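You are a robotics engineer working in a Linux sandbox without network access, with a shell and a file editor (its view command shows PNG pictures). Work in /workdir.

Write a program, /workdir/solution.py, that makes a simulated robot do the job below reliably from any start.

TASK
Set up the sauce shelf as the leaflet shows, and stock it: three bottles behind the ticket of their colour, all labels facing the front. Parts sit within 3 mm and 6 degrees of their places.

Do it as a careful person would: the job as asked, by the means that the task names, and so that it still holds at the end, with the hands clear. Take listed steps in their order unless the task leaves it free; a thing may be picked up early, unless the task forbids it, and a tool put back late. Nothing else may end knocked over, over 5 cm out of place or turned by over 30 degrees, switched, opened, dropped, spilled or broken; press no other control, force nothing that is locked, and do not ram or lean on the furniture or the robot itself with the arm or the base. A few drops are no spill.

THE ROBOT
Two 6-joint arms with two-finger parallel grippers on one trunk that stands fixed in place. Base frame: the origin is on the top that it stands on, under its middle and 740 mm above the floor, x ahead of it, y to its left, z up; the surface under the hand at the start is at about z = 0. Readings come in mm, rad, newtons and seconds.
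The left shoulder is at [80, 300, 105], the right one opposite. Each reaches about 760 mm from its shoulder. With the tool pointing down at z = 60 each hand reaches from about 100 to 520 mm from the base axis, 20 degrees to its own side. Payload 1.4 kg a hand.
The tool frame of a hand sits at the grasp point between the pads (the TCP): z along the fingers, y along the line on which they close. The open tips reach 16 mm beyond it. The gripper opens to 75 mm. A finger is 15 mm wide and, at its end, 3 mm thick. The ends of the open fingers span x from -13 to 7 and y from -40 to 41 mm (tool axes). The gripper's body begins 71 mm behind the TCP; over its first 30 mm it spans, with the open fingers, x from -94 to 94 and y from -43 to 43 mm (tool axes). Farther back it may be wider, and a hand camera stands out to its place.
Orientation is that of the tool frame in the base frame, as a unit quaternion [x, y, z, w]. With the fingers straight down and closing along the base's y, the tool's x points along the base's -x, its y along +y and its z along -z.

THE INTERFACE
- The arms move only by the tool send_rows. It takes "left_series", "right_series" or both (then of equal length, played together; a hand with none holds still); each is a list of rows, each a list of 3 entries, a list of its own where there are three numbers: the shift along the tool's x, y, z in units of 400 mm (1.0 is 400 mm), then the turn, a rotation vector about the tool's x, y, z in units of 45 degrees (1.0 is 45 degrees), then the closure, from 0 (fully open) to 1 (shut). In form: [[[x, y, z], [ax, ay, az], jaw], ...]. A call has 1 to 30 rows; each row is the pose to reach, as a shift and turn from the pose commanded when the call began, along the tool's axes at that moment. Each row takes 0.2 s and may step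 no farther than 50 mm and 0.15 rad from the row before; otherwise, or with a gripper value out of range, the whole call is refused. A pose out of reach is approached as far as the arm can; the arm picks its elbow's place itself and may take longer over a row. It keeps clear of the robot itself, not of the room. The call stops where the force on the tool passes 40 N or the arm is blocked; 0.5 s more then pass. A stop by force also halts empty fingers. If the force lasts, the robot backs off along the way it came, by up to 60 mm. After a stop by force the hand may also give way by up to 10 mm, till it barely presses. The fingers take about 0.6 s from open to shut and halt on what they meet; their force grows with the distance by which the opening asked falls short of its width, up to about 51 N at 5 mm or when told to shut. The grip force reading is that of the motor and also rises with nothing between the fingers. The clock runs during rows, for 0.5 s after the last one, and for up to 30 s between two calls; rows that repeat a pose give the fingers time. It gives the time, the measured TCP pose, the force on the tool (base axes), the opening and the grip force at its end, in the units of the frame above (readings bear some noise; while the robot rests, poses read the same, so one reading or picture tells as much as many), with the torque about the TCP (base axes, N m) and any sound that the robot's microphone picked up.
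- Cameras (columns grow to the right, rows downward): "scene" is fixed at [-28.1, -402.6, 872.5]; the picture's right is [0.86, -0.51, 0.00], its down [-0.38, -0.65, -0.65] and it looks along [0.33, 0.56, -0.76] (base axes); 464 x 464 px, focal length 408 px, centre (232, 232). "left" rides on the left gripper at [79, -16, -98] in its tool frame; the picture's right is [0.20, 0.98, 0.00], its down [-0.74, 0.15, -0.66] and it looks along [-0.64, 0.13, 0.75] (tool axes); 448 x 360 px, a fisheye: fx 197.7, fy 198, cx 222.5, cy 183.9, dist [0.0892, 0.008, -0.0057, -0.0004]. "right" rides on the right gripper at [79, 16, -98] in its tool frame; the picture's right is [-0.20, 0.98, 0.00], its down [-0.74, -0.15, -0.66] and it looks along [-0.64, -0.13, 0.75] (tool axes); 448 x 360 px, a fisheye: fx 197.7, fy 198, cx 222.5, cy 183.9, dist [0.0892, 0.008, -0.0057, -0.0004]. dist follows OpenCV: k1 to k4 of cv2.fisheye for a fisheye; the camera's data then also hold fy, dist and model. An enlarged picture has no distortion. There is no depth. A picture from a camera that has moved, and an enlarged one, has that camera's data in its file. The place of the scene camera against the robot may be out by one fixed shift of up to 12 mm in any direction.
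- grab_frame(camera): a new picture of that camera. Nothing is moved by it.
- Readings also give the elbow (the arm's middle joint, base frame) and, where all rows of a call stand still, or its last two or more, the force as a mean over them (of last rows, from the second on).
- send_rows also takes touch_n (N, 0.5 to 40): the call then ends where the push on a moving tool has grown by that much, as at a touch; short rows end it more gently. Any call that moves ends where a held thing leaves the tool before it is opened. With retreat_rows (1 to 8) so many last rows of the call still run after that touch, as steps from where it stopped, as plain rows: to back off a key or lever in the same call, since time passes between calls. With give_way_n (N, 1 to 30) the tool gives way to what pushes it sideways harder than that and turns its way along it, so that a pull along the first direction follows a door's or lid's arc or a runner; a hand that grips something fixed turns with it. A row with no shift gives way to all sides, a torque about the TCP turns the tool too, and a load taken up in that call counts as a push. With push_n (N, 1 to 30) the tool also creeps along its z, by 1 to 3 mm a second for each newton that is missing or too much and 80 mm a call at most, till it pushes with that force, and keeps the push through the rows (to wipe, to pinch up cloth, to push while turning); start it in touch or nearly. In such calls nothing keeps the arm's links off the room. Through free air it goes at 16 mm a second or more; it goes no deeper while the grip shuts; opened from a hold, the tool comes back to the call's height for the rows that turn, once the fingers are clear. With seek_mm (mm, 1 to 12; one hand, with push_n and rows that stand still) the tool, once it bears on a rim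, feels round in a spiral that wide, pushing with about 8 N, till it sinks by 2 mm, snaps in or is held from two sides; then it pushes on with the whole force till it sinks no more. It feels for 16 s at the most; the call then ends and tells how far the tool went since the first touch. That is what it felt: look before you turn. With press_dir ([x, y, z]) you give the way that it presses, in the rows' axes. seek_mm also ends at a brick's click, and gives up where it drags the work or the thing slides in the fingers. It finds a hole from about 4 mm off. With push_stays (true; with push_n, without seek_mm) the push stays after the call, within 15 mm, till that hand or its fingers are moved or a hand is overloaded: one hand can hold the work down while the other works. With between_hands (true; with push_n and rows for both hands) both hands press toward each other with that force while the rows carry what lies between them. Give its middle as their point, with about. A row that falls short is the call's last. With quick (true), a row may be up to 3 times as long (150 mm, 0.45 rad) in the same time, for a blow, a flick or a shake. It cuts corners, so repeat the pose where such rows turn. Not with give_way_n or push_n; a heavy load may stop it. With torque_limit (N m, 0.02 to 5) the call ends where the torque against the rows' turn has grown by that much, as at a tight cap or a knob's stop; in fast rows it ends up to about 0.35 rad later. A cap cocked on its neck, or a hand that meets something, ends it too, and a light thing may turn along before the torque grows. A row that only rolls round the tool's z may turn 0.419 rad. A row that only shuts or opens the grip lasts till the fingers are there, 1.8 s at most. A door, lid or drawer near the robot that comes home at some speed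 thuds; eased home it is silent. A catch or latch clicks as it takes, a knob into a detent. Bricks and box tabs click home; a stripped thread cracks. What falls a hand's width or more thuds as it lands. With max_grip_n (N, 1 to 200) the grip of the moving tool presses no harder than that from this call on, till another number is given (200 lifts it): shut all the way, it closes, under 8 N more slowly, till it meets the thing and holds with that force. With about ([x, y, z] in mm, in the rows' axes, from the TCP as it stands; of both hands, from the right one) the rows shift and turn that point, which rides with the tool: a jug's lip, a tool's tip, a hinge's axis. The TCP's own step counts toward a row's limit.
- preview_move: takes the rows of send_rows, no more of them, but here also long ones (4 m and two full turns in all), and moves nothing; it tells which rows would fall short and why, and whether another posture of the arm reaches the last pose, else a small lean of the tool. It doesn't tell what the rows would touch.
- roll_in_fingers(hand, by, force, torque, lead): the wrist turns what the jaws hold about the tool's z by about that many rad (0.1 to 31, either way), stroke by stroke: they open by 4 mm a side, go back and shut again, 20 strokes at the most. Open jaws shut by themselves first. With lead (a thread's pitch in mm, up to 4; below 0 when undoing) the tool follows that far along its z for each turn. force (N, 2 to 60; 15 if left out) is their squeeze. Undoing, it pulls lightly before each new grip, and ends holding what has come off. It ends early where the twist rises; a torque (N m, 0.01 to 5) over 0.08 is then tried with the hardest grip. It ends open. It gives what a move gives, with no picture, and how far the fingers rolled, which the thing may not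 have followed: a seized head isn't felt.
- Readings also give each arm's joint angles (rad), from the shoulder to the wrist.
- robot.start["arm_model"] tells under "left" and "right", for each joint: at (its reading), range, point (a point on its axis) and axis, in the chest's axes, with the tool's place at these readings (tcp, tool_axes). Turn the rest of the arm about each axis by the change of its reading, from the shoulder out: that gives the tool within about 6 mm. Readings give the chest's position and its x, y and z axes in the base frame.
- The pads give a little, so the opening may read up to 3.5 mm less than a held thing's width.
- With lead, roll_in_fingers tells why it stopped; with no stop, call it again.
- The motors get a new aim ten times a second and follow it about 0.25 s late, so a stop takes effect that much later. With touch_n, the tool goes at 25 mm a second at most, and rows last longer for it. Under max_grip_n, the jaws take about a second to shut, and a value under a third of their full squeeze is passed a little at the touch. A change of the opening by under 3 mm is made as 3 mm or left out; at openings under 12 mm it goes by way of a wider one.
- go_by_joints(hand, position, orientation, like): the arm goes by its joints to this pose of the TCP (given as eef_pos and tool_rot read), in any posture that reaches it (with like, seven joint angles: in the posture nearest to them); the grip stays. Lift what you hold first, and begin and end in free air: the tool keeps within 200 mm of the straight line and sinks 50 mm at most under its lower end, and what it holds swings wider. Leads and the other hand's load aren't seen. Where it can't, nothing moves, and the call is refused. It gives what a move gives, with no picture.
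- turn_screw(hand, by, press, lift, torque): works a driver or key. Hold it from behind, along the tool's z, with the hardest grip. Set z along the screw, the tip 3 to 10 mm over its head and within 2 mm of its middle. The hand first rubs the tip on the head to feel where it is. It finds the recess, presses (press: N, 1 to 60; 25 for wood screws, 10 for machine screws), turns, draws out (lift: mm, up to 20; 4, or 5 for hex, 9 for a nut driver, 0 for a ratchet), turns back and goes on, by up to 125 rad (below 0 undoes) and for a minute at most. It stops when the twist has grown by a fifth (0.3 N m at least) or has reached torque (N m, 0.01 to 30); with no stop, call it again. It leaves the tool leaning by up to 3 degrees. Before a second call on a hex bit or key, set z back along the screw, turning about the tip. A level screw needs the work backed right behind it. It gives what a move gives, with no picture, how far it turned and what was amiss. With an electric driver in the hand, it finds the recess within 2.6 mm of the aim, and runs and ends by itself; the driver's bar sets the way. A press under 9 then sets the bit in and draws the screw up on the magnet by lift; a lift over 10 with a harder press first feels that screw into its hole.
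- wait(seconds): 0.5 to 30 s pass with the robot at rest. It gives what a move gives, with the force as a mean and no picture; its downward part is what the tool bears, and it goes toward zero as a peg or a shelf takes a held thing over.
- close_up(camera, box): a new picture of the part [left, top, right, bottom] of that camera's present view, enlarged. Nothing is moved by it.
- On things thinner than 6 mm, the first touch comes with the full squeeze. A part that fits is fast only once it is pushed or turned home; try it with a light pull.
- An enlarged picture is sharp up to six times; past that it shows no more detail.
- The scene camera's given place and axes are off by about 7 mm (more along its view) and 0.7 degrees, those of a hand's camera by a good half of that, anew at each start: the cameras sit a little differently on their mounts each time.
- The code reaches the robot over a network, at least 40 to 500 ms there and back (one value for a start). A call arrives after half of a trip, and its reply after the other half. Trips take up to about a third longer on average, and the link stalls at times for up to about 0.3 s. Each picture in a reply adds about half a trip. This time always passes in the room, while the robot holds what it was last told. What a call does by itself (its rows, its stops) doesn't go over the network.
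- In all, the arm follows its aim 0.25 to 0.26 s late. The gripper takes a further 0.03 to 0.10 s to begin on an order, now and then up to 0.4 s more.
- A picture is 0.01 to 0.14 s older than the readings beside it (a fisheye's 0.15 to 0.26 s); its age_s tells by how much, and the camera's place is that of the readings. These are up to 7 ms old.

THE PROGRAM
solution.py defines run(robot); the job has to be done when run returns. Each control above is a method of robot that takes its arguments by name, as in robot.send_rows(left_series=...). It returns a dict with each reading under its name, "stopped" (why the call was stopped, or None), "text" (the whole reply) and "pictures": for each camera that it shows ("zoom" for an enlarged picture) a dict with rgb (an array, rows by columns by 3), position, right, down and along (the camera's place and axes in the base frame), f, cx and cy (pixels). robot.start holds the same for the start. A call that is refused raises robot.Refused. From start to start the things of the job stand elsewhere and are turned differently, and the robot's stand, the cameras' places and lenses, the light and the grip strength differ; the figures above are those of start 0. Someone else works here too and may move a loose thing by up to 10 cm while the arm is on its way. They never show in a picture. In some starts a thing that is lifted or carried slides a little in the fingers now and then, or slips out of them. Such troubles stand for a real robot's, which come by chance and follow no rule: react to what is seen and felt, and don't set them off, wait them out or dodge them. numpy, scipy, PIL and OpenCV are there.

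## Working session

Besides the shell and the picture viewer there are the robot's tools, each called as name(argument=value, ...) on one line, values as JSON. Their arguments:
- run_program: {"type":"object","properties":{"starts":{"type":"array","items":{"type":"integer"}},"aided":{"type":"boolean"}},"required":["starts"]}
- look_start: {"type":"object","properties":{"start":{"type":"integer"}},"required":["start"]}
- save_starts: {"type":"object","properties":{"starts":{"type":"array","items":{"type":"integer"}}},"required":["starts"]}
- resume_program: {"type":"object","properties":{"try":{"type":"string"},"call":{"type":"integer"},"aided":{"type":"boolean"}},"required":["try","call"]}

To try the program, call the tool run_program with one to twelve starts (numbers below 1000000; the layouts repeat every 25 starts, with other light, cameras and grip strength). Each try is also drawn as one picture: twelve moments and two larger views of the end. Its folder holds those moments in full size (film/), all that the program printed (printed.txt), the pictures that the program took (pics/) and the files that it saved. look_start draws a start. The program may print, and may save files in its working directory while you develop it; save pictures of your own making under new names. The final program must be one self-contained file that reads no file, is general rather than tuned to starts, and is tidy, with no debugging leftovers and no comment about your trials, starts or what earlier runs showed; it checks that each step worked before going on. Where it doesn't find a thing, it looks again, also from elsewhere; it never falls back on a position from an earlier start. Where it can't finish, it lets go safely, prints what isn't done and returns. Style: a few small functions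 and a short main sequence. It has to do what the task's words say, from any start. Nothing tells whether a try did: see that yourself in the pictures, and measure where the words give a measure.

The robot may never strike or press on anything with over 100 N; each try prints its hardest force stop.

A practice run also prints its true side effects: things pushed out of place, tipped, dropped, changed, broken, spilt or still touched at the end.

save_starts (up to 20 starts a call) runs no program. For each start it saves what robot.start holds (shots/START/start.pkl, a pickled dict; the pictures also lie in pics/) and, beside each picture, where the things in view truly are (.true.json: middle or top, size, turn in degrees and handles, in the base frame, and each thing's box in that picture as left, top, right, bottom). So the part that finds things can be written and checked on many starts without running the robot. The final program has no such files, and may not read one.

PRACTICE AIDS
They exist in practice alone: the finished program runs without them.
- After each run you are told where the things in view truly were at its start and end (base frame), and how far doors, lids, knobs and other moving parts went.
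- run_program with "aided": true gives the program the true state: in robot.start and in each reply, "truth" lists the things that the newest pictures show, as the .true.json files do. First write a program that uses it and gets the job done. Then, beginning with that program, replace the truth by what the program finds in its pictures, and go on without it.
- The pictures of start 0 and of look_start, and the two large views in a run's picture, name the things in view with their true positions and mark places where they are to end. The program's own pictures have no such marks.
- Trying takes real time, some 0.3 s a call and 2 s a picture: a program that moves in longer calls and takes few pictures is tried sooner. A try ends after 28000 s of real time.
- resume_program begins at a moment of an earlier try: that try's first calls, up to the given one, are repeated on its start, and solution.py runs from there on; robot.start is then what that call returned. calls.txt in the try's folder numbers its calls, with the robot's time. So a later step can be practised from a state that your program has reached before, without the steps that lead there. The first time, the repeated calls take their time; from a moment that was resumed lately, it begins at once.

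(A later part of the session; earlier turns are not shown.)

```bash
cd /workdir && cat tmp/m_all.txt | cut -c1-330 && cat tmp/say.sh && grep -h -n "SETBACK\|STOP\|SOUND\|CRASH" runs/024_start*/say.txt | cut -c1-150 | head -60
```

```text
The shelf is set up and stocked.
1 D.99Ll10x0.99 D.99Ll10x0.99 D.99Ll10x0.99 D.99Ll10x0.99 B.91Ll50x0z120.89 H.89Ll60x0.75 F.99Ll20x0.99 T.96Ll-0x0.70 T.99Ll10x0.66 T.95Ll20x0.59 B.93Ll45.93 B.93Ll45.93 B.92Ll50.92 B.95Rl40.95 B.89Ll30.98 B.81Ll50.92 B.85Rl40.57 B.85Rl40.52 B.92Rl50>Ll35.58 B.92Rl50.44 calls 273 rows 2044 pics 151 [40.68  0.13] 83s
The shelf is set up and stocked.
2 D.99Ll20x0.99 D.99Ll10x0.99 D.99Ll10x0.99 D.99Ll10x0.99 B.62Ll-30x-85z65.49 H.94Ll40x0>Rl80x61.63 H.00Rl80x61.63 F.99Ll20x0.99 T.99Ll10x0.66 T.96Ll30x0.55 T.65Rl10x7>Ll10x0.66 T.99Ll10x0.66 B.93Ll45.93 B.93Ll45.93 B.97Rl35>Ll50.92 B.93Ll45.93 B.93Ll45.93 B.87Ll35.97 B.93Rl45.93 B.77Ll60.52 B.70Rl40.48 B.98Rl30>Ll30.59 B.98Ll30
The shelf is set up and stocked.
4 D.99Ll10x0.99 D.99Ll10x0.99 D.99Ll10x0.99 D.99Ll10x0.99 B.91Ll50x0z120.86 H.89Ll60x0.27 F.99Ll20x0.99 T.96Ll-0x0.70 T.96Ll-0x0.70 T.99Ll10x0.66 B.93Ll45.93 B.93Ll45.93 B.92Ll50.92 B.89Ll30.98 B.85Ll35.97 B.83Ll40.95 B.85Rl40.55 B.87Rl60.53 B.92Rl50>Ll40.57 B.97Ll35.58 calls 268 rows 1972 pics 150 [44.53  0.13] 63s
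The shelf is set up and stocked.
5 D.99Ll20x0.99 D.99Ll10x0.99 D.99Ll10x0.99 D.96Ll-0x0.92 B.72Ll10x29z95.73 H.81Ll-10x31>Rl80x-61.66 H.00Rl80x-61.66 F.99Ll10x0.78 T.99Ll20x0.57 T.96Ll-0x0.54 T.99Ll20x0>Ll-0x-7.53 T.87Ll-0x-7.53 B.95Rl40>Ll-0.28 B.97Rl35>Ll-0.28 B.82Ll-0.28 B.98Rl30>Ll-0.24 B.82Ll-0.24 B.98Rl30>Ll-0.17 B.82Ll-0.17 B.97Rl35>Ll30.98 B.89Ll30.98 B
The shelf is set up and stocked.
6 D.99Ll20x0.99 D.99Ll10x0.99 D.99Ll20x0.99 D.99Ll20x0.99 B.96Ll30x0z120.96 H.73Ll50x-61>Rl60x0.88 H.00Rl60x0.88 F.99Ll20x0.99 T.46Ll10E.46 T.46Ll-0E.42 T.30Ll10E.42 B.88Ll60.88 B.61Ll60.88 B.98Rl30>Ll50.92 B.92Ll50.92 B.98Ll30.98 B.95Ll40.95 B.82Ll50.92 B.93Rl45>Ll35.58 B.89Ll30.59 B.92Rl50>Ll35.58 B.97Ll35.58 B.89Rl30>Ll30.59 
The shelf is set up and stocked.
7 D.99Ll20x0.99 D.99Ll10x0.99 D.99Ll10x0.99 D.99Ll10x0.99 B.19Ll-10x-85z95.53 H.92Ll-0x0>Rl90x90.21 H.00Rl90x89.16 F.99Ll20x0.99 T.96Ll-0x0.59 T.46Ll-0E>Ll-0x0.70 T.96Ll-0x0.70 T.46Rl-0E>Ll-10x0.53 T.94Ll-10x0.53 B.93Ll45.93 B.93Ll45.93 B.56Ll45.93 B.98Ll30.98 B.98Ll30.98 B.95Ll35.95 B.89Ll20.59 B.89Ll20.59 B.93Ll45.56 calls 310
The shelf is set up and stocked.
8 D.99Ll10x0.99 D.99Ll10x0.99 D.99Ll10x0.99 D.99Ll10x0.99 B.48Ll10x29z95.62 H.94Ll40x0>Rl70x61.68 H.00Rl70x61.68 F.99Ll20x0.99 T.96Ll-0x0.70 T.96Ll-0x0.70 T.99Ll10x0.66 B.93Ll45.93 B.93Ll45.93 B.82Ll50.92 B.88Ll30.98 B.82Ll50.92 B.80Ll60.88 B.84Rl40.40 B.95Rl40>Ll30.58 B.98Ll30.59 B.44Ll50.55 calls 291 rows 2193 pics 155 [41.93 
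The shelf is set up and stocked.
9 D.99Ll10x0.99 D.99Ll10x0.99 D.99Ll10x0.99 D.99Ll10x0.99 B.94Ll40x0z120.88 H.91Ll50x0.86 F.99Ll20x0.99 T.96Rl-0x0.70 T.99Rl10x0.66 T.46Rl-10E>Ll40x-7.48 T.94Ll40x0.53 B.93Rl45.93 B.92Rl50.92 B.74Ll50.92 B.98Rl30.98 B.87Rl35.97 B.88Rl60.88 B.89Rl30.59 B.85Rl40.51 B.70Ll50.55 calls 281 rows 2125 pics 157 [39.09  0.13] 84s
The shelf is set up and stocked.
10 D.99Ll10x0.99 D.99Ll10x0.99 D.99Ll10x0.99 D.99Ll10x0.99 B.53Ll10x29z95.61 H.85Ll40x-31>Rl70x31.77 H.00Rl70x30.77 F.99Ll20x0.99 T.96Ll-0x0.70 T.99Ll10x0.66 T.96Ll30x0.55 B.93Ll45.93 B.88Ll60.88 B.97Rl35>Ll50.92 B.93Ll45.93 B.89Ll30.98 B.93Rl45.93 B.61Ll35.97 B.88Ll60.43 B.55Ll60.53 B.51Ll60.53 calls 288 rows 2231 pics 152 [39.
Setback: no way was found to bring the black bottle to its place
Setback: no way was found to bring the black bottle to its place
Setback: no way was found to bring the black bottle to its place
Setback: no way was found to bring the black bottle to its place
Setback: no way was found to bring the black bottle to its place
Setback: no way was found to bring the black bottle to its place
Setback: no way was found to bring the black bottle to its place
11 D.99Ll10x0.99 D.99Ll10x0.99 D.99Ll10x0.99 D.99Ll10x0.99 B.96Ll30x0z120.92 H.91Ll50x0.91 F.99Ll20x0.99 T.96Ll-0x0.70 T.96Rl-0x0.70 T.80Ll50x0>Ll-0x0.70 T.96Ll-0x0.70 B.92Ll50.92 B.92Rl50.92 B.98Rl30>Rl45.93 B.93Rl45.93 B.97Rl35.95 B.95Rl40.95 B.87Rl30>Rl30.98 B.97Rl35.97 B.95Rl40.57 B.82Ll45.56 FAILED no way was found to bring
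The shelf is set up and stocked.
12 D.99Ll10x0.99 D.99Ll10x0.99 D.99Ll10x0.99 D.99Ll10x0.99 B.89Ll50x0z120.73 H.89Ll20x-31>Rl80x61.66 H.00Rl80x61.66 F.99Ll20x0.99 T.96Ll-0x0.70 T.99Ll10x0.66 T.80Ll20x0.59 B.93Ll45.93 B.93Ll45.93 B.92Ll50.92 B.89Ll30.98 B.93Rl45.93 B.93Ll45.88 B.73Rl40.57 B.93Rl45.39 B.84Rl45>Ll40.57 B.89Ll30.59 calls 286 rows 2151 pics 152 [38.
The shelf is set up and stocked.
13 D.99Ll10x0.99 D.99Ll10x0.99 D.99Ll10x0.99 D.99Ll10x0.99 B.89Ll60x0z140.77 H.90Ll10x-31>Rl90x61.63 H.00Rl90x61.63 F.99Ll20x0.99 T.96Ll-0x0.70 T.96Ll-0x0.70 T.99Ll10x0.66 B.93Ll45.93 B.93Ll45.93 B.77Ll60.88 B.97Ll35.97 B.93Rl45.93 B.87Rl60.88 B.87Rl60.53 B.88Rl60.44 B.64Ll60.45 calls 273 rows 2049 pics 150 [43.44  0.12] 63s
The shelf is set up and stocked.
14 D.99Ll10x0.99 D.99Ll20x0.99 D.99Ll20x0.99 D.99Ll10x0.86 B.94Ll40x0z120.94 H.96Ll30x0.95 F.99Ll10x0.83 T.93Ll-0x0.70 T.96Ll-0x0.67 T.87Ll30x-7.32 B.88Ll60.65 B.81Ll50.54 B.88Ll60.40 B.89Ll30.96 B.87Ll35.97 B.89Ll30.87 B.88Rl60.53 B.59Ll35.57 B.89Ll30>Ll20.59 B.89Ll20.59 calls 273 rows 2080 pics 152 [38.45  0.14] 80s
The shelf is set up and stocked.
15 D.99Ll10x0.99 D.99Ll10x0.99 D.99Ll10x0.99 D.99Ll10x0.99 B.88Ll40x0z120.92 H.35Ll30x-90.66 F.99Ll20x0.99 T.96Ll-0x0.70 T.99Ll10x0.66 T.99Rl20x0>Ll-0x0.67 T.96Ll-0x0.67 B.97Rl35>Ll-0.59 B.82Ll-0.59 B.98Rl30>Ll-0.43 B.82Ll-0.43 B.98Rl30>Ll-0.12 B.82Ll-0.12 B.68Ll45.84 B.82Ll45.68 B.95Rl40>Ll20.98 B.87Ll20.98 B.83Ll35.57 B.98Rl30
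The shelf is set up and stocked.
16 D.99Ll10x0.99 D.99Ll10x0.99 D.99Ll10x0.99 D.99Ll10x0.99 B.94Ll40x0z120.88 H.73Ll50x-61>Rl60x0.89 H.00Rl60x-0.89 F.99Ll20x0.99 T.96Ll-0x0.70 T.99Rl10x0.66 T.86Ll20x0.59 B.91Ll45.93 B.88Ll60.65 B.98Rl30>Rl50.92 B.92Rl50.92 B.97Rl35.97 B.82Ll45.93 B.84Ll45.93 B.85Rl40.57 B.85Rl40.45 B.87Rl30>Ll35.58 B.98Ll30.59 calls 339 rows 28
The shelf is set up and stocked.
17 D.99Ll20x0.99 D.99Ll20x0.99 D.99Ll20x0.99 D.99Ll20x0.99 B.96Ll30x0z120.96 H.96Ll30x0.92 F.96Ll30x0.96 T.96Ll-0x0.70 T.99Ll10x0.63 T.99Ll20x0.59 B.88Rl60.88 B.88Rl60.71 B.80Rl60.52 B.92Rl50.89 B.92Rl50.92 B.88Rl60.82 B.98Rl30>Ll20.59 B.89Ll20.59 B.97Ll35>Rl35.58 B.97Rl35.58 B.93Ll45>Ll30.59 B.89Ll20.59 calls 299 rows 2336 pics
The shelf is set up and stocked.
18 D.99Ll10x0.99 D.99Ll10x0.99 D.99Ll10x0.99 D.99Ll10x0.99 B.66Ll60x0z140.23 H.96Ll30x0>Rl80x61.47 H.00Rl80x61.47 F.99Ll20x0.99 T.96Ll-0x0.70 T.96Ll-0x0.70 T.96Ll-0x0.70 B.93Ll45.93 B.93Ll45.93 B.82Ll50.92 B.91Ll45.93 B.87Ll35.97 B.88Rl60.88 B.82Rl50.54 B.85Rl40.50 B.92Rl50>Ll30.59 B.98Ll30.59 calls 284 rows 2126 pics 152 [40.25
The shelf is set up and stocked.
19 D.99Ll10x0.99 D.99Ll10x0.99 D.99Ll10x0.99 D.99Ll10x0.99 B.62Ll-30x-85z65.49 H.98Ll20x0>Rl80x90.57 H.00Rl80x89.57 F.99Ll20x0.99 T.96Ll-0x0.70 T.99Ll10x0.66 T.96Ll30x0.55 B.93Ll45.93 B.92Ll50.92 B.88Rl60.85 B.93Rl45.92 B.87Ll35.97 B.77Ll30.98 B.95Rl40.57 B.87Rl60.53 B.97Rl35>Ll35.58 B.98Ll30.59 calls 289 rows 2206 pics 154 [39.
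The shelf is set up and stocked.
20 D.99Ll10x0.99 D.99Ll10x0.99 D.99Ll10x0.99 D.99Ll10x0.99 B.91Ll50x0z120.86 H.94Ll40x0>Rl70x61.68 H.00Rl70x61.68 F.99Ll20x0.99 T.96Ll-0x0.70 T.99Ll10x0.66 T.96Ll30x0.55 B.93Ll45.93 B.93Ll45.93 B.80Ll50.92 B.95Rl40.95 B.87Ll35.97 B.89Ll30.98 B.92Rl50.55 B.92Rl50.55 B.88Rl60.44 calls 279 rows 2120 pics 152 [44.32  0.12] 93s
The shelf is set up and stocked.
21 D.99Ll10x0.99 D.99Ll10x0.99 D.99Ll10x0.99 D.99Ll10x0.99 B.71Ll10x-29z95.71 H.91Ll50x0>Rl60x61.70 H.00Rl60x61.70 F.99Ll20x0.99 T.96Ll-0x0.70 T.96Ll-0x0.70 T.96Ll-0x0.70 B.93Ll45.93 B.82Ll50.92 B.59Ll50.92 B.95Rl40.95 B.87Ll35.97 B.81Ll50.92 B.73Rl40.56 B.87Rl60.48 B.67Rl60.52 calls 278 rows 2066 pics 151 [45.05  0.13] 65s
The shelf is set up and stocked.
23 D.99Ll10x0.99 D.99Ll20x0.99 D.99Ll10x0.99 D.99Ll10x0.99 B.89Ll50x0z120.91 H.96Ll30x0.96 F.99Ll20x0.99 T.96Ll-0x0.70 T.99Ll20x0.59 T.94Ll40x0.53 B.88Rl60.87 B.88Rl60.71 B.88Rl60.71 B.88Rl60.88 B.88Rl60.88 B.88Rl60.88 B.82Rl50.55 B.80Rl60.47 B.92Rl50>Rl45.56 B.89Ll20.59 calls 275 rows 2156 pics 152 [39.68  0.12] 69s
The shelf is set up and stocked.
24 D.99Ll10x0.99 D.99Ll10x0.99 D.99Ll10x0.99 D.99Ll10x0.99 B.91Ll50x0z120.86 H.87Ll30x-31>Rl80x61.66 H.00Rl80x61.66 F.99Ll20x0.99 T.99Ll10x0.66 T.99Ll10x0.66 T.96Ll20x0.59 B.93Ll45.93 B.93Ll45.93 B.93Ll45.93 B.95Rl40.93 B.88Ll30.98 B.87Rl60.88 B.92Rl50.55 B.81Ll50.55 B.87Rl60.50 calls 277 rows 2121 pics 150 [42.37  0.13] 52s
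#!/bin/bash
# say.sh RUN a b [grep]
awk -F'[][ ]' -v a=$2 -v b=$3 '$2>=a && $2<=b' /workdir/runs/$1/say.txt | sed 's/\[  */[/g; s/  */ /g; s/ c[0-9]*\]/]/; s/(\([-0-9.]*\))/\1/g; s/-0\. /0 /g; s/\. / /g; s/\.,/,/g; s/\.\]/]/g; s/, /,/g' | grep -E "${4:-.}" | cut -c1-190
267:[343 622s c43] SETBACK the header did not go in
379:[486 887s c96] SETBACK the left arm stopped short (held back)
307:[440 971s c122] SETBACK the black bottle is not where it was
394:[613 1471s c234] SETBACK the green bottle did not come down
399:[620 1487s c238] SETBACK the green bottle did not come down
621:[994 2491s c424] SETBACK the yellow bottle or its place has shifted
842:[1526 3759s c513] SETBACK no way was found to bring the yellow bottle to its place
850:[1566 3862s c519] SETBACK no way was found to bring the yellow bottle to its place
858:[1604 3951s c524] SETBACK no way was found to bring the yellow bottle to its place
866:[1643 4045s c530] SETBACK no way was found to bring the yellow bottle to its place
874:[1678 4130s c536] SETBACK no way was found to bring the yellow bottle to its place
882:[1716 4226s c542] SETBACK no way was found to bring the yellow bottle to its place
890:[1755 4328s c547] SETBACK no way was found to bring the yellow bottle to its place
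348:[463 879s c106] SETBACK the left arm stopped short (held back)
304:[386 750s c60] SETBACK the header did not go in
462:[521 1024s c63] SETBACK the header did not go in
601:[642 1284s c66] SETBACK the header did not go in
797:[820 1613s c72] SETBACK the fence did not go in
141:[221 415s c38] SETBACK the deck is not where it was
508:[628 1268s c139] SETBACK the right arm stopped short (held back)
513:[634 1278s c145] SETBACK the black bottle or its place has shifted
608:[757 1519s c176] SETBACK the right arm stopped short (held back)
```

View /workdir/runs/024_start3/film.png

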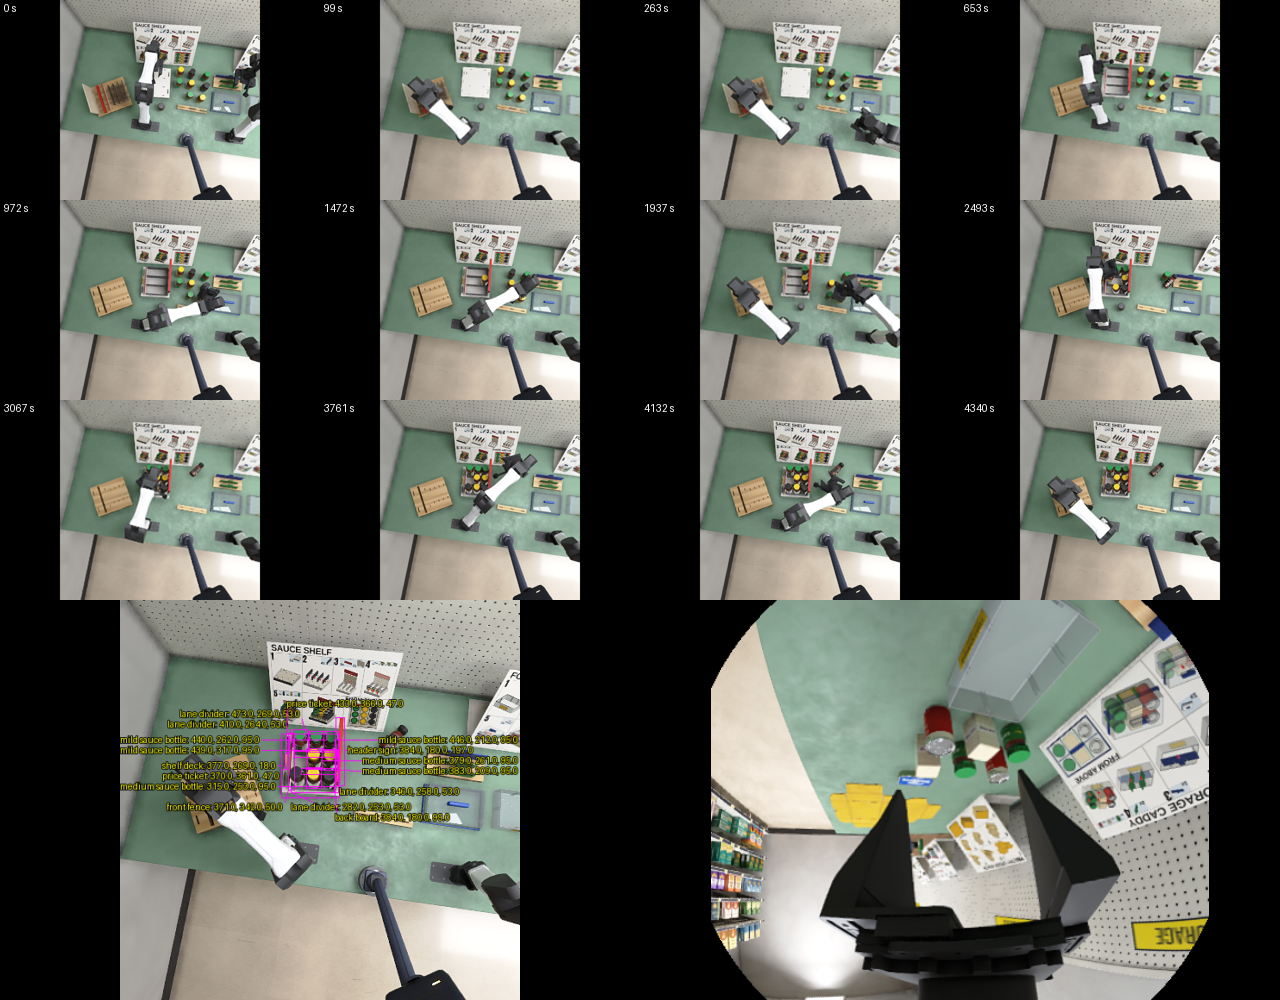

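```bash
cd /workdir && tmp/say.sh 024_start3 395 1000 "PLAN|SETBACK|SITS|HELD|stood|NO"
```

```text
[410 864s] locate deck NO [(13,1.0)] [0 0 0] [0 0 0]
[411 864s] SITS yellow ticket [0 -0.2 -0.1 0.7 0 0.1]
[438 963s] PLAN black bottle [('l',0.88,([0,0,114]),60,37,([0,140])),('l',0.71,([0,0,114]),60,37,([-39,66]))]
[440 971s] locate black bottle NO [(0,0.0),(0,0.0)] [0 0 -0] [0 0 -0]
[440 971s] SETBACK the black bottle is not where it was
[454 998s] locate yellow bottle NO [(56,0.37)] [0 0 0] [0 0 0]
[457 1002s] locate yellow bottle NO [(53,0.41)] [0 0 -0] [0 0 0]
[460 1007s] locate yellow bottle NO [(56,0.23)] [0 0 0] [0 0 0]
[461 1007s] locate yellow bottle NO [(59,0.37)] [0 0 0] [0 0 0]
[465 1018s] locate yellow bottle NO [(48,0.53)] [0 0 -0] [0 0 0]
[469 1026s] locate yellow bottle NO [(58,0.43)] [0 0 0] [0 0 0]
[485 1089s] PLAN yellow bottle [('l',0.96,([0,0,114]),35,37,([0,140])),('l',0.96,([0,0,114]),35,37,([0,140])),('l',0.9,([0,0,114]),50,37,([0,140])),('l',0.9,([0,0,114]),50,37,([-39,66]))]
[491 1119s] HELD gap 37.1 [0.2 -0.4 -0.1 0 0.1 0.1]
[497 1136s] stood [[-1.5,1.2,0.5],[-1.5,1.4,0.3]]
[501 1141s] SITS yellow bottle [-1.9 1.5 0.1 0 0 0.2]
[517 1194s] PLAN yellow bottle [('l',0.92,([0,0,114]),50,37,([0,140])),('l',0.92,([0,0,114]),50,37,([-39,66]))]
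[523 1218s] HELD gap 37.1 [-0.8 0.2 -1.1 -0.2 -0.2 0.4]
[534 1241s] stood [[-1.8,2.7,0.7],[-1.8,2.2,0.0]]
[538 1246s] locate deck NO [(18,0.56)] [0 0 -0] [0 0 0]
[539 1246s] SITS yellow bottle [-1.2 -4.9 0 0.1 0 -1.6]
[557 1310s] PLAN yellow bottle [('l',0.73,([0,0,114]),50,37,([-39,66])),('l',0.92,([0,0,114]),50,37,([-39,66]))]
[565 1339s] HELD gap 37.1 [0.5 0.9 -0.5 -0.1 0.1 0.1]
[580 1370s] stood [[-1.0,1.6,-0.1],[-1.0,1.6,-0.1]]
[584 1374s] locate deck NO [(19,0.47)] [0 0 -0] [0 0 -0]
[585 1374s] SITS yellow bottle [-1.5 -4.8 0 0 0 -0.9]
[600 1427s] PLAN green bottle [('l',0.95,([0,0,114]),40,37,([0,140])),('l',0.95,([0,0,114]),40,37,([0,140])),('l',0.92,([0,0,114]),50,37,([0,140])),('l',0.92,([0,0,114]),50,37,([-39,66]))]
[607 1456s] HELD gap 37.1 [-0.6 -1 1 0.1 0.1 -0.1]
[613 1471s] SETBACK the green bottle did not come down
[616 1476s] PLAN green bottle [('l',1.0,([1,-1,115]),41,37,([0,0])),('l',0.85,([1,-1,115]),41,37,([0,24])),('l',0.83,([0,0,114]),60,37,([0,140])),('l',0.83,([0,0,114]),60,37,([-39,66]))]
[620 1487s] SETBACK the green bottle did not come down
[623 1492s] PLAN green bottle [('l',1.0,([1,-1,115]),41,37,([0,0])),('l',0.95,([1,-1,115]),41,37,([0,140])),('l',0.75,([0,0,114]),50,37,([0,140])),('l',0.75,([0,0,114]),50,37,([-39,66]))]
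[627 1504s] stood [[-1.2,2.7,4.5],[-1.2,2.6,4.3]]
[631 1508s] SITS green bottle [-0.9 2 0.1 0 0 0.1]
[646 1549s] PLAN green bottle [('l',0.92,([0,0,114]),50,37,([0,140])),('l',0.92,([0,0,114]),50,37,([-39,66]))]
[655 1584s] HELD gap 37.1 [1.4 -0.8 -0.5 0.1 0.3 -0.1]
[663 1602s] locate deck NO [(113,0.53)] [0 0 -0] [0 0 -0]
[665 1606s] locate deck NO [(112,0.53)] [0 0 0] [0 0 -0]
[669 1617s] stood [[1.3,-3.8,0.9],[1.3,-3.5,0.7]]
[673 1622s] locate deck NO [(11,0.18)] [0 0 -0] [0 0 -0]
[674 1622s] SITS green bottle [-0.2 -10.5 -0.1 0 0 -0.4]
[690 1664s] PLAN green bottle [('l',0.82,([0,0,114]),-30,37,([-39,66])),('l',0.82,([0,0,114]),-30,37,([-39,66]))]
[697 1692s] HELD gap 37.2 [0.6 0.2 -1.3 0.3 0.2 0.4]
[710 1716s] stood [[-2.6,2.3,2.1],[-2.6,2.3,1.3]]
[715 1720s] SITS green bottle [-0.4 -0.1 0 0 0 0.1]
[729 1754s] PLAN black bottle [('l',0.95,([0,0,114]),40,37,([0,140])),('l',0.86,([0,0,114]),40,37,([0,24])),('l',0.74,([0,0,114]),-30,37,([0,24])),('l',0.81,([0,0,114]),-30,37,([-39,66]))]
[737 1789s] HELD gap 36.9 [0.9 0.3 0.5 0 0.2 0.1]
[744 1807s] stood [[0.1,0.5,-0.4],[0.1,0.3,-0.2]]
[748 1811s] SITS black bottle [0.2 0.4 -0.1 0 0 -0.2]
[748 1811s] PLAN black bottle [('l',0.87,([0,0,114]),60,37,([0,140])),('l',0.71,([0,0,114]),60,37,([-39,66]))]
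[754 1826s] HELD gap 37.1 [-1.3 0.3 -0.2 0 0.2 -0.3]
[766 1854s] stood [[0.9,1.6,-0.4],[0.9,1.4,-0.5]]
[771 1859s] SITS black bottle [1 0.9 -0.3 0.1 0 -0.2]
[789 1922s] PLAN green bottle [('r',0.95,([0,0,114]),40,37,([0,140])),('r',0.95,([0,0,114]),40,37,([0,140])),('l',0.95,([0,0,114]),40,37,([0,140])),('l',0.95,([0,0,114]),40,37,([-39,66]))]
[793 1942s] HELD gap 37.1 [-0.7 -1.2 -0.2 -0.1 0.2 0.2]
[799 1959s] stood [[-1.7,-1.1,2.6],[-1.7,-1.2,2.0]]
[803 1963s] SITS green bottle [-0.8 -1.1 0 0 0 0.1]
[818 2011s] PLAN green bottle [('l',0.95,([0,0,114]),40,37,([0,140])),('l',0.95,([0,0,114]),40,37,([-39,66]))]
[826 2041s] HELD gap 37.1 [-0.7 0.4 -1.3 -0.1 0.1 -0.2]
[841 2078s] stood [[-1.3,-1.9,0.5],[-1.3,-1.8,-0.1]]
[845 2083s] locate deck NO [(9,0.73)] [0 0 0] [0 0 -0]
[846 2083s] SITS green bottle [-1.9 -3 -0.1 0 0 -0.3]
[865 2140s] PLAN green bottle [('l',0.98,([0,0,114]),30,37,([-39,66])),('l',0.98,([0,0,114]),30,37,([-39,66]))]
[872 2167s] HELD gap 37.1 [0.2 -0.6 -0.2 0.1 -0.1 0.2]
[886 2195s] stood [[0.8,-1.0,-1.7],[0.8,-0.9,-1.6]]
[890 2200s] locate deck NO [(17,0.82)] [0 0 0] [0 0 -0]
[891 2200s] SITS green bottle [1.4 -1.9 -0.1 0 0 -0.5]
[904 2242s] PLAN black bottle [('l',0.97,([0,0,114]),35,37,([0,140])),('l',0.97,([0,0,114]),35,37,([0,140])),('l',0.98,([0,0,114]),30,37,([0,140])),('l',0.98,([0,0,114]),30,37,([-39,66]))]
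[912 2278s] HELD gap 36.9 [-1.1 0.8 -1.2 -0.2 -0.3 0.2]
[918 2294s] stood [[-4.3,-2.3,4.3],[-4.3,-2.3,3.9]]
[922 2299s] SITS black bottle [-3.2 -1.1 0.1 0 0 -0.1]
[939 2346s] PLAN black bottle [('l',0.98,([0,0,114]),30,37,([0,140])),('l',0.98,([0,0,114]),30,37,([-39,66]))]
[947 2371s] HELD gap 37.1 [-0.5 1 -0.7 -0.4 -0.1 0.1]
[960 2402s] stood [[0.5,-0.5,0.7],[0.5,-0.8,0.2]]
[965 2406s] SITS black bottle [-0.1 -1.6 -0.1 0 -0.1 -0.2]
[965 2406s] PLAN yellow bottle [('r',0.95,([0,0,114]),40,37,([0,140])),('r',0.95,([0,0,114]),40,37,([0,140])),('l',0.87,([0,0,114]),35,37,([0,24])),('l',0.96,([0,0,114]),35,37,([-39,66]))]
[971 2430s] HELD gap 37.1 [0.4 -0.6 1.2 -0.2 0.4 -0.1]
[977 2446s] stood [[0.4,2.1,2.1],[0.4,1.7,1.9]]
[981 2452s] SITS yellow bottle [-0.6 1.4 0.2 0 0 -0.4]
[981 2452s] PLAN yellow bottle [('l',0.87,([0,0,114]),35,37,([0,24])),('l',0.96,([0,0,114]),35,37,([-39,66]))]
[988 2475s] HELD gap 37.1 [0.1 -0.9 -0.9 0.1 -0.1 0 ]
[994 2491s] SETBACK the yellow bottle or its place has shifted
[997 2496s] PLAN yellow bottle [('l',1.0,([-1,4,125]),39,37,([0,0])),('l',0.97,([-1,4,125]),39,37,([0,140])),('l',0.97,([0,0,114]),30,37,([0,140])),('l',0.97,([0,0,114]),30,37,([-39,66]))]
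```

```bash
cd /workdir && cat tmp/log.py tmp/t1.py; cat src/label.py; cat src/body.py
```

```text
import pickle,sys,json,time,glob,os
sys.path[:0]=['/workdir/tmp','/workdir/src']
from dev import overlay,truth,xyy,true_frames,Image,mont
import importlib
for _m in 'survey plan handle job'.split():
    if os.path.exists(f'/workdir/src/{_m}.py'): globals().update({k:v for k,v in vars(importlib.import_module(_m)).items() if not k.startswith('__')})
SHAPES={s.name:s for s in [DECK,RACK,HOLDER,DIVIDER,FENCE,BOARD,HEADER,ANY_TICKET,*TICKETS.values(),*BOTTLES.values()]}
SHAPES['ticket holder']=HOLDER
class Log:
    def __init__(s,run):
        run=run if '/' in run else glob.glob(f'/workdir/runs/{run}')[0]; s.run=run; s.L=[]; s.number=int(run.split('start')[-1].split('_')[0])
        with open(run+'/log.pkl','rb') as f:
            try:
                while True: s.L.append(pickle.load(f))
            except (EOFError,pickle.UnpicklingError): pass
        s.start=s.L[0]['reply']; s.snaps=[l for l in s.L if l['kind']=='snap']; s.calls={l['call']:l for l in s.L if l['kind']=='call'}
    def grab_frame(s,camera,**k): return {'pictures':{camera:s.now['data'],'zoom':s.now['data']}}
    close_up=grab_frame
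    def cell(s,l):
        c=Cell(s); S=l['state']; c.belief.x,c.belief.P=S['x'].copy(),S['P'].copy(); c.bounds=dict(S['bounds'])
        for d in S['things']:
            f=Frame(Belief(),None,d['local'],np.zeros(6)); f.belief,f.shape,f.part,f.local=c.belief,SHAPES[d['name']],d['part'],d['local']; vars(f).update(d['extra']); c.things.append(f)
        for f,d in zip(c.things,S['things']): f.parent=None if d['parent'] is None else c.arms[d['parent']] if isinstance(d['parent'],str) else c.things[d['parent']]
        for k,d in S['cams'].items(): c.cameras[k].white=d['white']; c.cameras[k].local=d['local']; vars(c.cameras[k]).update(d['extra'])
        for k,d in S['arms'].items(): a=c.arms[k]; vars(a).update(d); a.held=None if d['held'] is None else c.things[d['held']]
        for a in c.arms.values(): a.grasp=a.grasp and Grasp(*a.grasp)
        for f,d in zip(c.things,S['things']): f.home=d.get('home') and Place(None if d['home'][0] is None else c.things[d['home'][0]],d['home'][1])
        for n,sh in(('deck',DECK),('rack',RACK),('holder',HOLDER)): setattr(c,n,next((t for t in c.things if t.shape is sh),None))
        return c
    def at(s,l):
        if isinstance(l,int): l=min(s.snaps,key=lambda x:abs(x['call']-l))
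        s.now=l; c=s.cell(l); return c,c.snap(l['cam'],l['box'])
    def end(s): return s.cell([l for l in s.L if 'state' in l][-1])
def show(run,calls,out='/workdir/tmp/a.png',cols=4,size=448,lines=True):
    G=Log(run); ims=[]
    for l in G.snaps:
        if calls[0]<=l['call']<=calls[1] if isinstance(calls,tuple) else l['call'] in calls:
            c,p=G.at(l); ims.append((l['call'],overlay(c,p,k=max(1,size//440),mask=False) if lines else p.rgb))
    mont(ims[:cols*4],out,cols=cols,size=size)
if __name__=='__main__':
    a=sys.argv[2]; calls=tuple(map(int,a.split('-'))) if '-' in a else list(map(int,a.split(',')))
    show(sys.argv[1],calls,cols=int(sys.argv[3]) if len(sys.argv)>3 else 4,size=int(sys.argv[4]) if len(sys.argv)>4 else 448,lines=len(sys.argv)<=5)
import sys; sys.path.insert(0,'tmp')
from log import *
run,name,a,b=sys.argv[1],sys.argv[2].split(','),int(sys.argv[3]),int(sys.argv[4])
G=Log(run); last=None
for l in G.snaps:
    if a<=l['call']<=b and l['truth']:
        th=l['truth']['things'] if isinstance(l['truth'],dict) else l['truth']
        s=[(t['name'][:10],t['centre'],t['yaw'],t.get('size')) for t in th if any(n in t['name'] for n in name)]
        if s!=last: print(l['call'],*s)
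        last=s
from body import *

LABEL_ANGLES, LABEL_HEIGHTS = np.arange(-180.0, 180), np.arange(12, 76, 0.5)
PAPER_AND_INK = {"green bottle": ((0.1, 0.45, 0.18), (0.7, 0.75, 0.65)),
                 "yellow bottle": ((0.75, 0.6, 0.07), (0.15, 0.12, 0.05)),
                 "black bottle": ((0.12, 0.15, 0.14), (0.75, 0.7, 0.5))}


def label_print(name):
    """The side of a bottle, unrolled: patches of (from, to) degrees, (from, to) height and colour."""
    paper, ink = np.array(PAPER_AND_INK[name])
    letters = [(a - 4, a + 4, 47.5, 55, 0.55) for a in (-43, -34, -24, -13, 2.2, 12.3, 22.5, 33.5, 44)]
    inked = [(-103, 103, 18.2, 69.6, 0), (-103, 103, 66.5, 67.5, 1), (-103, 103, 20.5, 21.5, 1), (-98, -74, 27, 62, 0.08),
             (-33, 33, 59, 62.5, 0.55), (-29, 29, 27.5, 33.5, 0.8), (-33, 33, 23, 25, 0.4), *letters]
    patches = [(*place, paper + share * (ink - paper)) for *place, share in inked]
    patches += [(-16, 6, 38.5, 43, (0.7, 0.13, 0.08)), (6, 18, 40, 43, (0.7, 0.13, 0.08)),
                (64.5, 99.5, 28.4, 48.8, 0.75), (66.5, 97, 33, 47.3, 0.4)]
    image = np.zeros((len(LABEL_HEIGHTS), len(LABEL_ANGLES), 3)) + (0.28, 0.15, 0.13)
    for a, b, low, high, colour in patches:
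        image[np.ix_((LABEL_HEIGHTS >= low) & (LABEL_HEIGHTS < high), (LABEL_ANGLES >= a) & (LABEL_ANGLES < b))] = colour
    return image


def relief(image, weight):
    """Colours without the shading round the bottle."""
    image = np.log(cv2.GaussianBlur(image, (0, 0), 1.2) + 0.12)
    return image - (image * weight[..., None]).sum(0) / (weight.sum(0)[:, None] + 1e-6)


def unrolled(cell, picture, bottle):
    """The bottle's side as the picture shows it: its points, colours and how well each is seen."""
    normals = np.c_[np.sin(rad(LABEL_ANGLES)), -np.cos(rad(LABEL_ANGLES)), 0 * LABEL_ANGLES]
    points = 25 * normals + LABEL_HEIGHTS[:, None, None] * UP
    C = inv(picture.T) @ bottle.T
    eye, uv = inv(C)[:3, 3], picture.project(carry(C, points))
    weight = ramp(((eye - points) * normals).sum(2) / norm(eye - points), 0.15, 0.5) * picture.shows(uv)
    for other in cell.things:
        if other is not bottle and norm(other.T[:3, 3] - bottle.T[:3, 3]) < 300:
            seen = weight > 0
            weight[seen] *= ~behind(points[seen], eye, inv(bottle.T) @ other.T, other.shape.boxes, 2.0)
    return points, sample(picture.balanced(), uv), weight


def round_about(a, b):
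    """Sums of products of two unrolled sides, for each turn of the second."""
    return np.fft.irfft(np.fft.rfft(a, axis=1) * np.conj(np.fft.rfft(b, axis=1)), axis=1)


def match_label(cell, picture, bottle):
    """The label's best fit: its score, its lead over other turns, its turn, its rise and where it is seen."""
    points, colours, weight = unrolled(cell, picture, bottle)
    if weight.sum() < 1500:
        return 0.0, 0.0, 0.0, 0.0, None
    seen, printed = relief(colours, weight), relief(label_print(bottle.shape.name), np.ones(weight.shape))
    rises, scores = np.arange(-10, 11), []
    for rise in rises:
        wanted = np.roll(printed, rise, 0)
        power = round_about(weight, (wanted ** 2).sum(2)).sum(0)
        scores.append(round_about(seen * weight[..., None], wanted).sum((0, 2)) / np.sqrt(power + 0.002 * weight.sum()))
    scores = np.array(scores) / np.sqrt((seen ** 2 * weight[..., None]).sum() + 1e-6)
    rise, shift = np.unravel_index(scores.argmax(), scores.shape)
    around = np.roll(scores.max(0), -shift)
    on_label = weight * np.roll(abs(LABEL_ANGLES) < 106, shift)
    middle = (points * on_label[..., None]).sum((0, 1)) / (on_label.sum() + 1e-6)
    return around[0], around[0] - around[20:-20].max(), wrap(rad(shift)), rises[rise] / 2, middle


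def read_label(cell, picture, bottle):
    """Learns from a picture which way a bottle's label faces; tells whether it could be read."""
    score, lead, turned, rise, middle = match_label(cell, picture, bottle)
    if score < 0.58 or lead < 0.03:
        return False
    if abs(turned) > rad(5) or not bottle.labelled:
        bottle.doubt([0, 0, 0, 0, 0, 3.0])
    C = inv(picture.T) @ bottle.T @ flat(0, 0, turned, rise)
    J = pixel_motion(picture, C, carry(flat(0, 0, -turned), [middle]))[1][0]
    cell.belief.pin(picture.camera, bottle, C, J / (0.6 * norm(J[:, :3]).mean()))
    picture.T, bottle.labelled = picture.camera.T, True
    return True
from sight import *

PLAY = np.array([0.003, 0.003, 0.003, 0.004, 0.004, 0.004])
JITTER = np.array([0.001, 0.0006, 0.0006, 0.0008, 0.0015, 0.001])


def finger_balls():
    """Spheres (x, y from the pad's face, z, radius) that fill one finger."""
    rows = []
    for h in (-14, -7, 0, 8, 17, 28, 40, 52, 62):
        r = np.interp(h, (-16, 0, 40, 55), (1.6, 3, 7, 14))
        far = np.interp(h, (-16, 28, 47, 55), (-4, -45, -70, -93))
        rows += [(x, r, -h, r) for x in np.linspace(8 - r, far + r, max(2, round((8 - far) / max(9, 1.7 * r))))]
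    return np.array(rows)


FINGER = finger_balls()
PALM = np.array([(x, y, -82, 15) for x in (-80, -55, -29, -3) for y in (-30, -10, 10, 30)])
NECK = np.array([(-44, 0, -h, 31) for h in (112, 140, 168)])
BRACKET = np.array([(89, 18, -111, 19), (62, 11, -122, 14), (36, 6, -127, 13), (8, 2, -127, 14)])
LINKS = ((0, 1, 6, 40), (1, 2, 6, 38), (2, 3, 2, 36), (3, 4, 2, 37))
GROUPS = np.cumsum([len(FINGER)] * 2 + [len(PALM), len(NECK), len(BRACKET)] + [n for _, _, n, _ in LINKS[:-1]])


def balls(side, q, gap):
    """Centres and radii of spheres that fill the arm and its gripper."""
    T, points = chain(side, q)
    finger, mirror = FINGER + [0, gap / 2, 0, 0], np.array([1, -1, 1, 1])
    hand = np.vstack([finger, finger * mirror, PALM, NECK, BRACKET * mirror if side == "left" else BRACKET])
    centres, radii = [carry(T, hand[:, :3])], [hand[:, 3]]
    for a, b, count, radius in LINKS:
        share = np.arange(1, count + 1)[:, None] / count
        centres.append(points[..., a, None, :] * (1 - share) + points[..., b, None, :] * share)
        radii.append(np.full(count, radius))
    return np.concatenate(centres, -2), np.concatenate(radii)


def camera_pose(data):
    axes = Rotation.from_matrix(np.array([data["right"], data["down"], data["along"]]).T)
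    return pose(data["position"], axes.as_matrix())


class Arm:
    """What is known of one arm: its readings and, from the belief, where it truly is."""

    def __init__(self, belief, side, start):
        self.belief, self.side, self.held, self.grasp = belief, side, None, None
        self.offset, self.play = belief.add(rad([0.6, 0.6, 0.7, 2.8, 2.3, 2.3])), belief.add(PLAY)
        self.base = belief.add(np.full(3, 3.0))
        # The readings are about right for the TCP straight ahead, whatever the wrist's errors.
        ahead = ik(side, pose(BASE[side] + [340, 0, 120], DOWN))[0]
        self.lever = -DOWN @ jacobian(side, ahead)[:3] * [0, 0, 0, 1, 1, 1]
        self.read = joints_of(side, start[side + "_joint angles"])
        self.command, self.opening = self.read, 75.0
        self.take(start)
        mount = inv(fk(side, self.read)) @ camera_pose(start["pictures"][side])
        self.camera = Frame(belief, self, mount, spread(5, 0.45))

    def take(self, reply):
        read = joints_of(self.side, reply[self.side + "_joint angles"])
        moved = abs(read - self.read).max()
        if moved > 0.0015:
            keep = np.exp(-moved / 0.25)
            self.belief.fade(self.play, keep, np.hypot(PLAY * np.sqrt(1 - keep ** 2), JITTER))
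            self.belief.fade(self.offset, 1.0, np.full(6, 0.0008 * np.sqrt(moved)))
        self.read, self.gap = read, reply[self.side + "_finger_gap"]

    @property
    def error(self):
        return self.belief.x[self.offset] + self.belief.x[self.play]

    @property
    def q(self):
        return self.read + self.error

    @property
    def shift(self):
        return self.belief.x[self.base] + self.lever @ self.belief.x[self.offset]

    @property
    def T(self):
        return self.fk(self.q)

    def fk(self, q):
        return pose(self.shift) @ fk(self.side, q)

    def ik(self, T):
        q, margin = ik(self.side, pose(-self.shift) @ T)
        read = q - self.belief.x[self.offset]
        return q, np.minimum(margin + 0.04, np.minimum(read - LOW, HIGH - read).min(-1))

    def balls(self, q, gap):
        centres, radii = balls(self.side, q, gap)
        return centres + self.shift, radii

    def screws(self):
        S = np.zeros((6, len(self.belief.x)))
        S[:, self.offset] = S[:, self.play] = adjoint(self.T) @ jacobian(self.side, self.q)
        S[:3, self.offset] += self.lever
        S[:3, self.base] = np.eye(3)
        return S


SEATED = spread((0.4, 0.4, 0.2), (1.5, 0.1, 0.3))


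def on_bench(mm, degrees):
    return spread((mm, mm, 1.5), (0.15, 0.15, degrees))


class Cell:
    """The work cell as far as it is known, and the cameras that tell about it."""

    def __init__(self, robot):
        self.robot, self.belief, self.rng = robot, Belief(), np.random.default_rng(1)
        self.arms = {side: Arm(self.belief, side, robot.start) for side in BASE}
        self.cameras = {side: arm.camera for side, arm in self.arms.items()}
        self.cameras["scene"] = Frame(self.belief, None, camera_pose(robot.start["pictures"]["scene"]), spread(10, 0.8))
        for camera in self.cameras.values():
            camera.white = np.full(3, 200.0)
        self.lenses = {name: Picture(robot.start["pictures"][name], camera) for name, camera in self.cameras.items()}
        self.things, self.bounds, self.deck = [], {}, None

    def add(self, shape, parent, local, sigma):
        self.things.append(Frame(self.belief, parent, local, sigma, shape))
        return self.things[-1]

    def take(self, reply):
        for arm in self.arms.values():
            arm.take(reply)
        return reply

    def snap(self, name, box=None):
        reply = self.robot.grab_frame(camera=name) if box is None else self.robot.close_up(camera=name, box=box)
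        picture = Picture(reply["pictures"][name if box is None else "zoom"], self.cameras[name])
        picture.name, picture.read = name, self.arms[name].read if name in self.arms else None
        for side, arm in self.arms.items():
            picture.mask(BASE[side] + np.array([[0, 0, 20], [0, 0, 110]]), np.array([60.0, 60.0]))
            centres, radii = arm.balls(arm.q, arm.gap)
            for i, group in enumerate(np.split(np.arange(len(radii)), GROUPS)):
                if i < 4 if side == name else not arm.held:
                    picture.mask(centres[group], radii[group] + (1.5 if side == name else 10))
        return picture

    def zoom(self, name, points):
        """A picture that is enlarged as far as it can be with these points in it."""
        lens = self.lenses[name]
        uv, size = lens.project(carry(inv(lens.camera.T), points)), np.array(lens.rgb.shape[1::-1])
        low, high = np.clip(uv.min(0) - 12, 0, size - 60), np.clip(uv.max(0) + 12, 60, size)
        side = max(*(high - low), 76)
        corner = np.clip((low + high - side) / 2, 0, size - side).astype(int)
        return self.snap(name, [*corner.tolist(), *(corner + int(side)).tolist()] if side < 300 else None)

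    def other(self, arm):
        return next(other for other in self.arms.values() if other is not arm)

    def remove(self, thing):
        self.things = [t for t in self.things if t not in self.family(thing)]

    def named(self, *words):
        return [t for t in self.things if any(word in t.shape.name for word in words)]

    def family(self, thing):
        """A thing and all that sits on it."""
        return [thing] + [t for child in self.things if child.parent is thing for t in self.family(child)]

    def spots_of(self, thing):
        return np.vstack([np.c_[carry(inv(thing.T) @ t.T, t.shape.spots[:, :3]), t.shape.spots[:, 3:]]
                          for t in self.family(thing)])

    def match(self, picture, thing, whole=False, slack=np.zeros((6, 6))):
        """Looks for a thing, or for it and all on it, near where it is believed to be."""
        C, A = self.belief.between(picture.camera, thing)
        doubt = root(A @ self.belief.P @ A.T + np.diag(spread(0.5, 0.1) ** 2) + slack @ slack.T)
        back = inv(thing.T)
        around = {t: back @ t.T for t in self.things}
        S = self.spots_of(thing)
        S, starts = S[picture.shows(picture.project(carry(C, S[:, :3])))], [(C, doubt)]
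        if norm(doubt[:3]).max() > 7:
            starts += [(C, doubt / 2)] + [match_colours(picture, S, C, doubt, self.rng) for _ in range(len(S) > 12)]
        matches = [match_edges(picture, self.family(thing) if whole else [thing], *start, around, self.rng) for start in starts]
        return max(matches, key=lambda match: match.share * match.count ** 0.2)

    def locate(self, picture, thing, whole=False, slack=None, share=0.6, count=20):
        """Refines the belief by a thing's edges in a new picture; tells whether they fit, or None if too few show.

        With slack, a root of a covariance, the thing may have shifted since it was last seen."""
        match = self.match(picture, thing, whole)
        if slack is not None:
            shifted = self.match(picture, thing, whole, slack)
            match = shifted if shifted.share > match.share + 0.03 and shifted.count >= count else match
        if match.count < count:
            return None
        if match.share < share - 0.1 * ramp(match.count, 100, 300):
            return False
        if slack is not None:
            thing.doubt(slack * (1.0 if self.belief.surprise(picture.camera, thing, *match[:3]) > 10 else 0.1))
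        self.belief.update(picture.camera, thing, match.C, match.H, match.b)
        picture.T = picture.camera.T
        return True
```

```bash
cd /workdir && tmp/say.sh 024_start3 411 486 | cut -c1-110; python tmp/log.py 024_start3 438-470 4 400
```

```text
[411 864s] locate yellow ticket ok [(60,0.98),(58,0.98)] [0.3 -1.8 -0.5] [0.5 -0.1 0.3]
[411 864s] SITS yellow ticket [0 -0.2 -0.1 0.7 0 0.1]
[411 864s] MARK
[414 877s] locate green bottle ok [(27,1.0),(26,0.78)] [1.1 -0.6 -1.5] [-0.6 0.1 0.2]
[416 888s] locate green bottle ok [(62,0.93),(62,0.94)] [-0.8 0.5 1 ] [0.4 -0.3 -0.1]
[418 900s] locate black bottle ok [(34,0.9),(34,0.83)] [-0.8 -2.2 -0.5] [0 -0.1 0 ]
[420 905s] locate black bottle ok [(62,0.9),(62,0.87)] [1.1 -0.6 -0.5] [0.3 0.1 -0.2]
[422 910s] locate black bottle ok [(27,0.96),(27,0.91)] [-0.7 1.8 -0.1] [0 -0.1 0.2]
[425 918s] locate black bottle ok [(62,1.0),(62,0.98)] [2.3 -0.1 0.9] [0.6 0.3 1.2]
[428 927s] locate black bottle ok [(42,0.94),(42,0.97)] [-1.3 3.2 -0.8] [-0.3 -0.1 1 ]
[431 936s] locate black bottle ok [(23,0.86),(25,0.86)] [-3.5 0.3 0.1] [0.1 0.6 0.1]
[433 946s] locate black bottle ok [(56,0.89),(56,0.83)] [1.4 4 1.8] [0.2 -0.2 0.1]
[435 952s] locate black bottle ok [(55,0.96),(55,0.96)] [0.8 -1.3 -1.2] [0 -0.1 -0.1]
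[438 963s] locate black bottle ok [(62,0.86),(62,0.78)] [-2 4.9 -1.9] [0.8 0.3 0 ]
[438 963s] PLAN black bottle [('l',0.88,([0,0,114]),60,37,([0,140])),('l',0.71,([0,0,114]),60,37,([-39,66]))]
[440 971s] locate black bottle NO [(0,0.0),(0,0.0)] [0 0 -0] [0 0 -0]
[440 971s] SETBACK the black bottle is not where it was
[454 998s] locate yellow bottle NO [(56,0.37)] [0 0 0] [0 0 0]
[457 1002s] locate yellow bottle NO [(53,0.41)] [0 0 -0] [0 0 0]
[460 1007s] locate yellow bottle NO [(56,0.23)] [0 0 0] [0 0 0]
[461 1007s] locate yellow bottle NO [(59,0.37)] [0 0 0] [0 0 0]
[465 1018s] locate yellow bottle NO [(48,0.53)] [0 0 -0] [0 0 0]
[469 1026s] locate yellow bottle NO [(58,0.43)] [0 0 0] [0 0 0]
[469 1026s] MARK
[471 1047s] locate black bottle ok [(56,1.0),(57,0.95)] [-0.1 -0.4 0.1] [-0.4 -0.2 -0.3]
[473 1053s] locate black bottle ok [(62,0.92),(62,1.0)] [0.5 0.1 2 ] [0.4 -0.2 0 ]
[476 1061s] locate black bottle ok [(42,1.0),(41,1.0)] [-0.1 -1.9 -0.9] [-0.7 0 -0.1]
[479 1071s] locate black bottle ok [(39,0.84),(39,0.9)] [-0.6 0.2 -0.7] [0.2 0.2 0 ]
[482 1079s] locate black bottle ok [(37,0.88),(36,0.89)] [0.9 -1.6 0.8] [-0.4 -0.3 -0.6]
[485 1089s] locate black bottle ok [(46,0.89),(47,0.77)] [1.5 -0.4 1.3] [0.3 0.5 -2.1]
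[485 1089s] PLAN yellow bottle [('l',0.96,([0,0,114]),35,37,([0,140])),('l',0.96,([0,0,114]),35,37,([0,140])),
```

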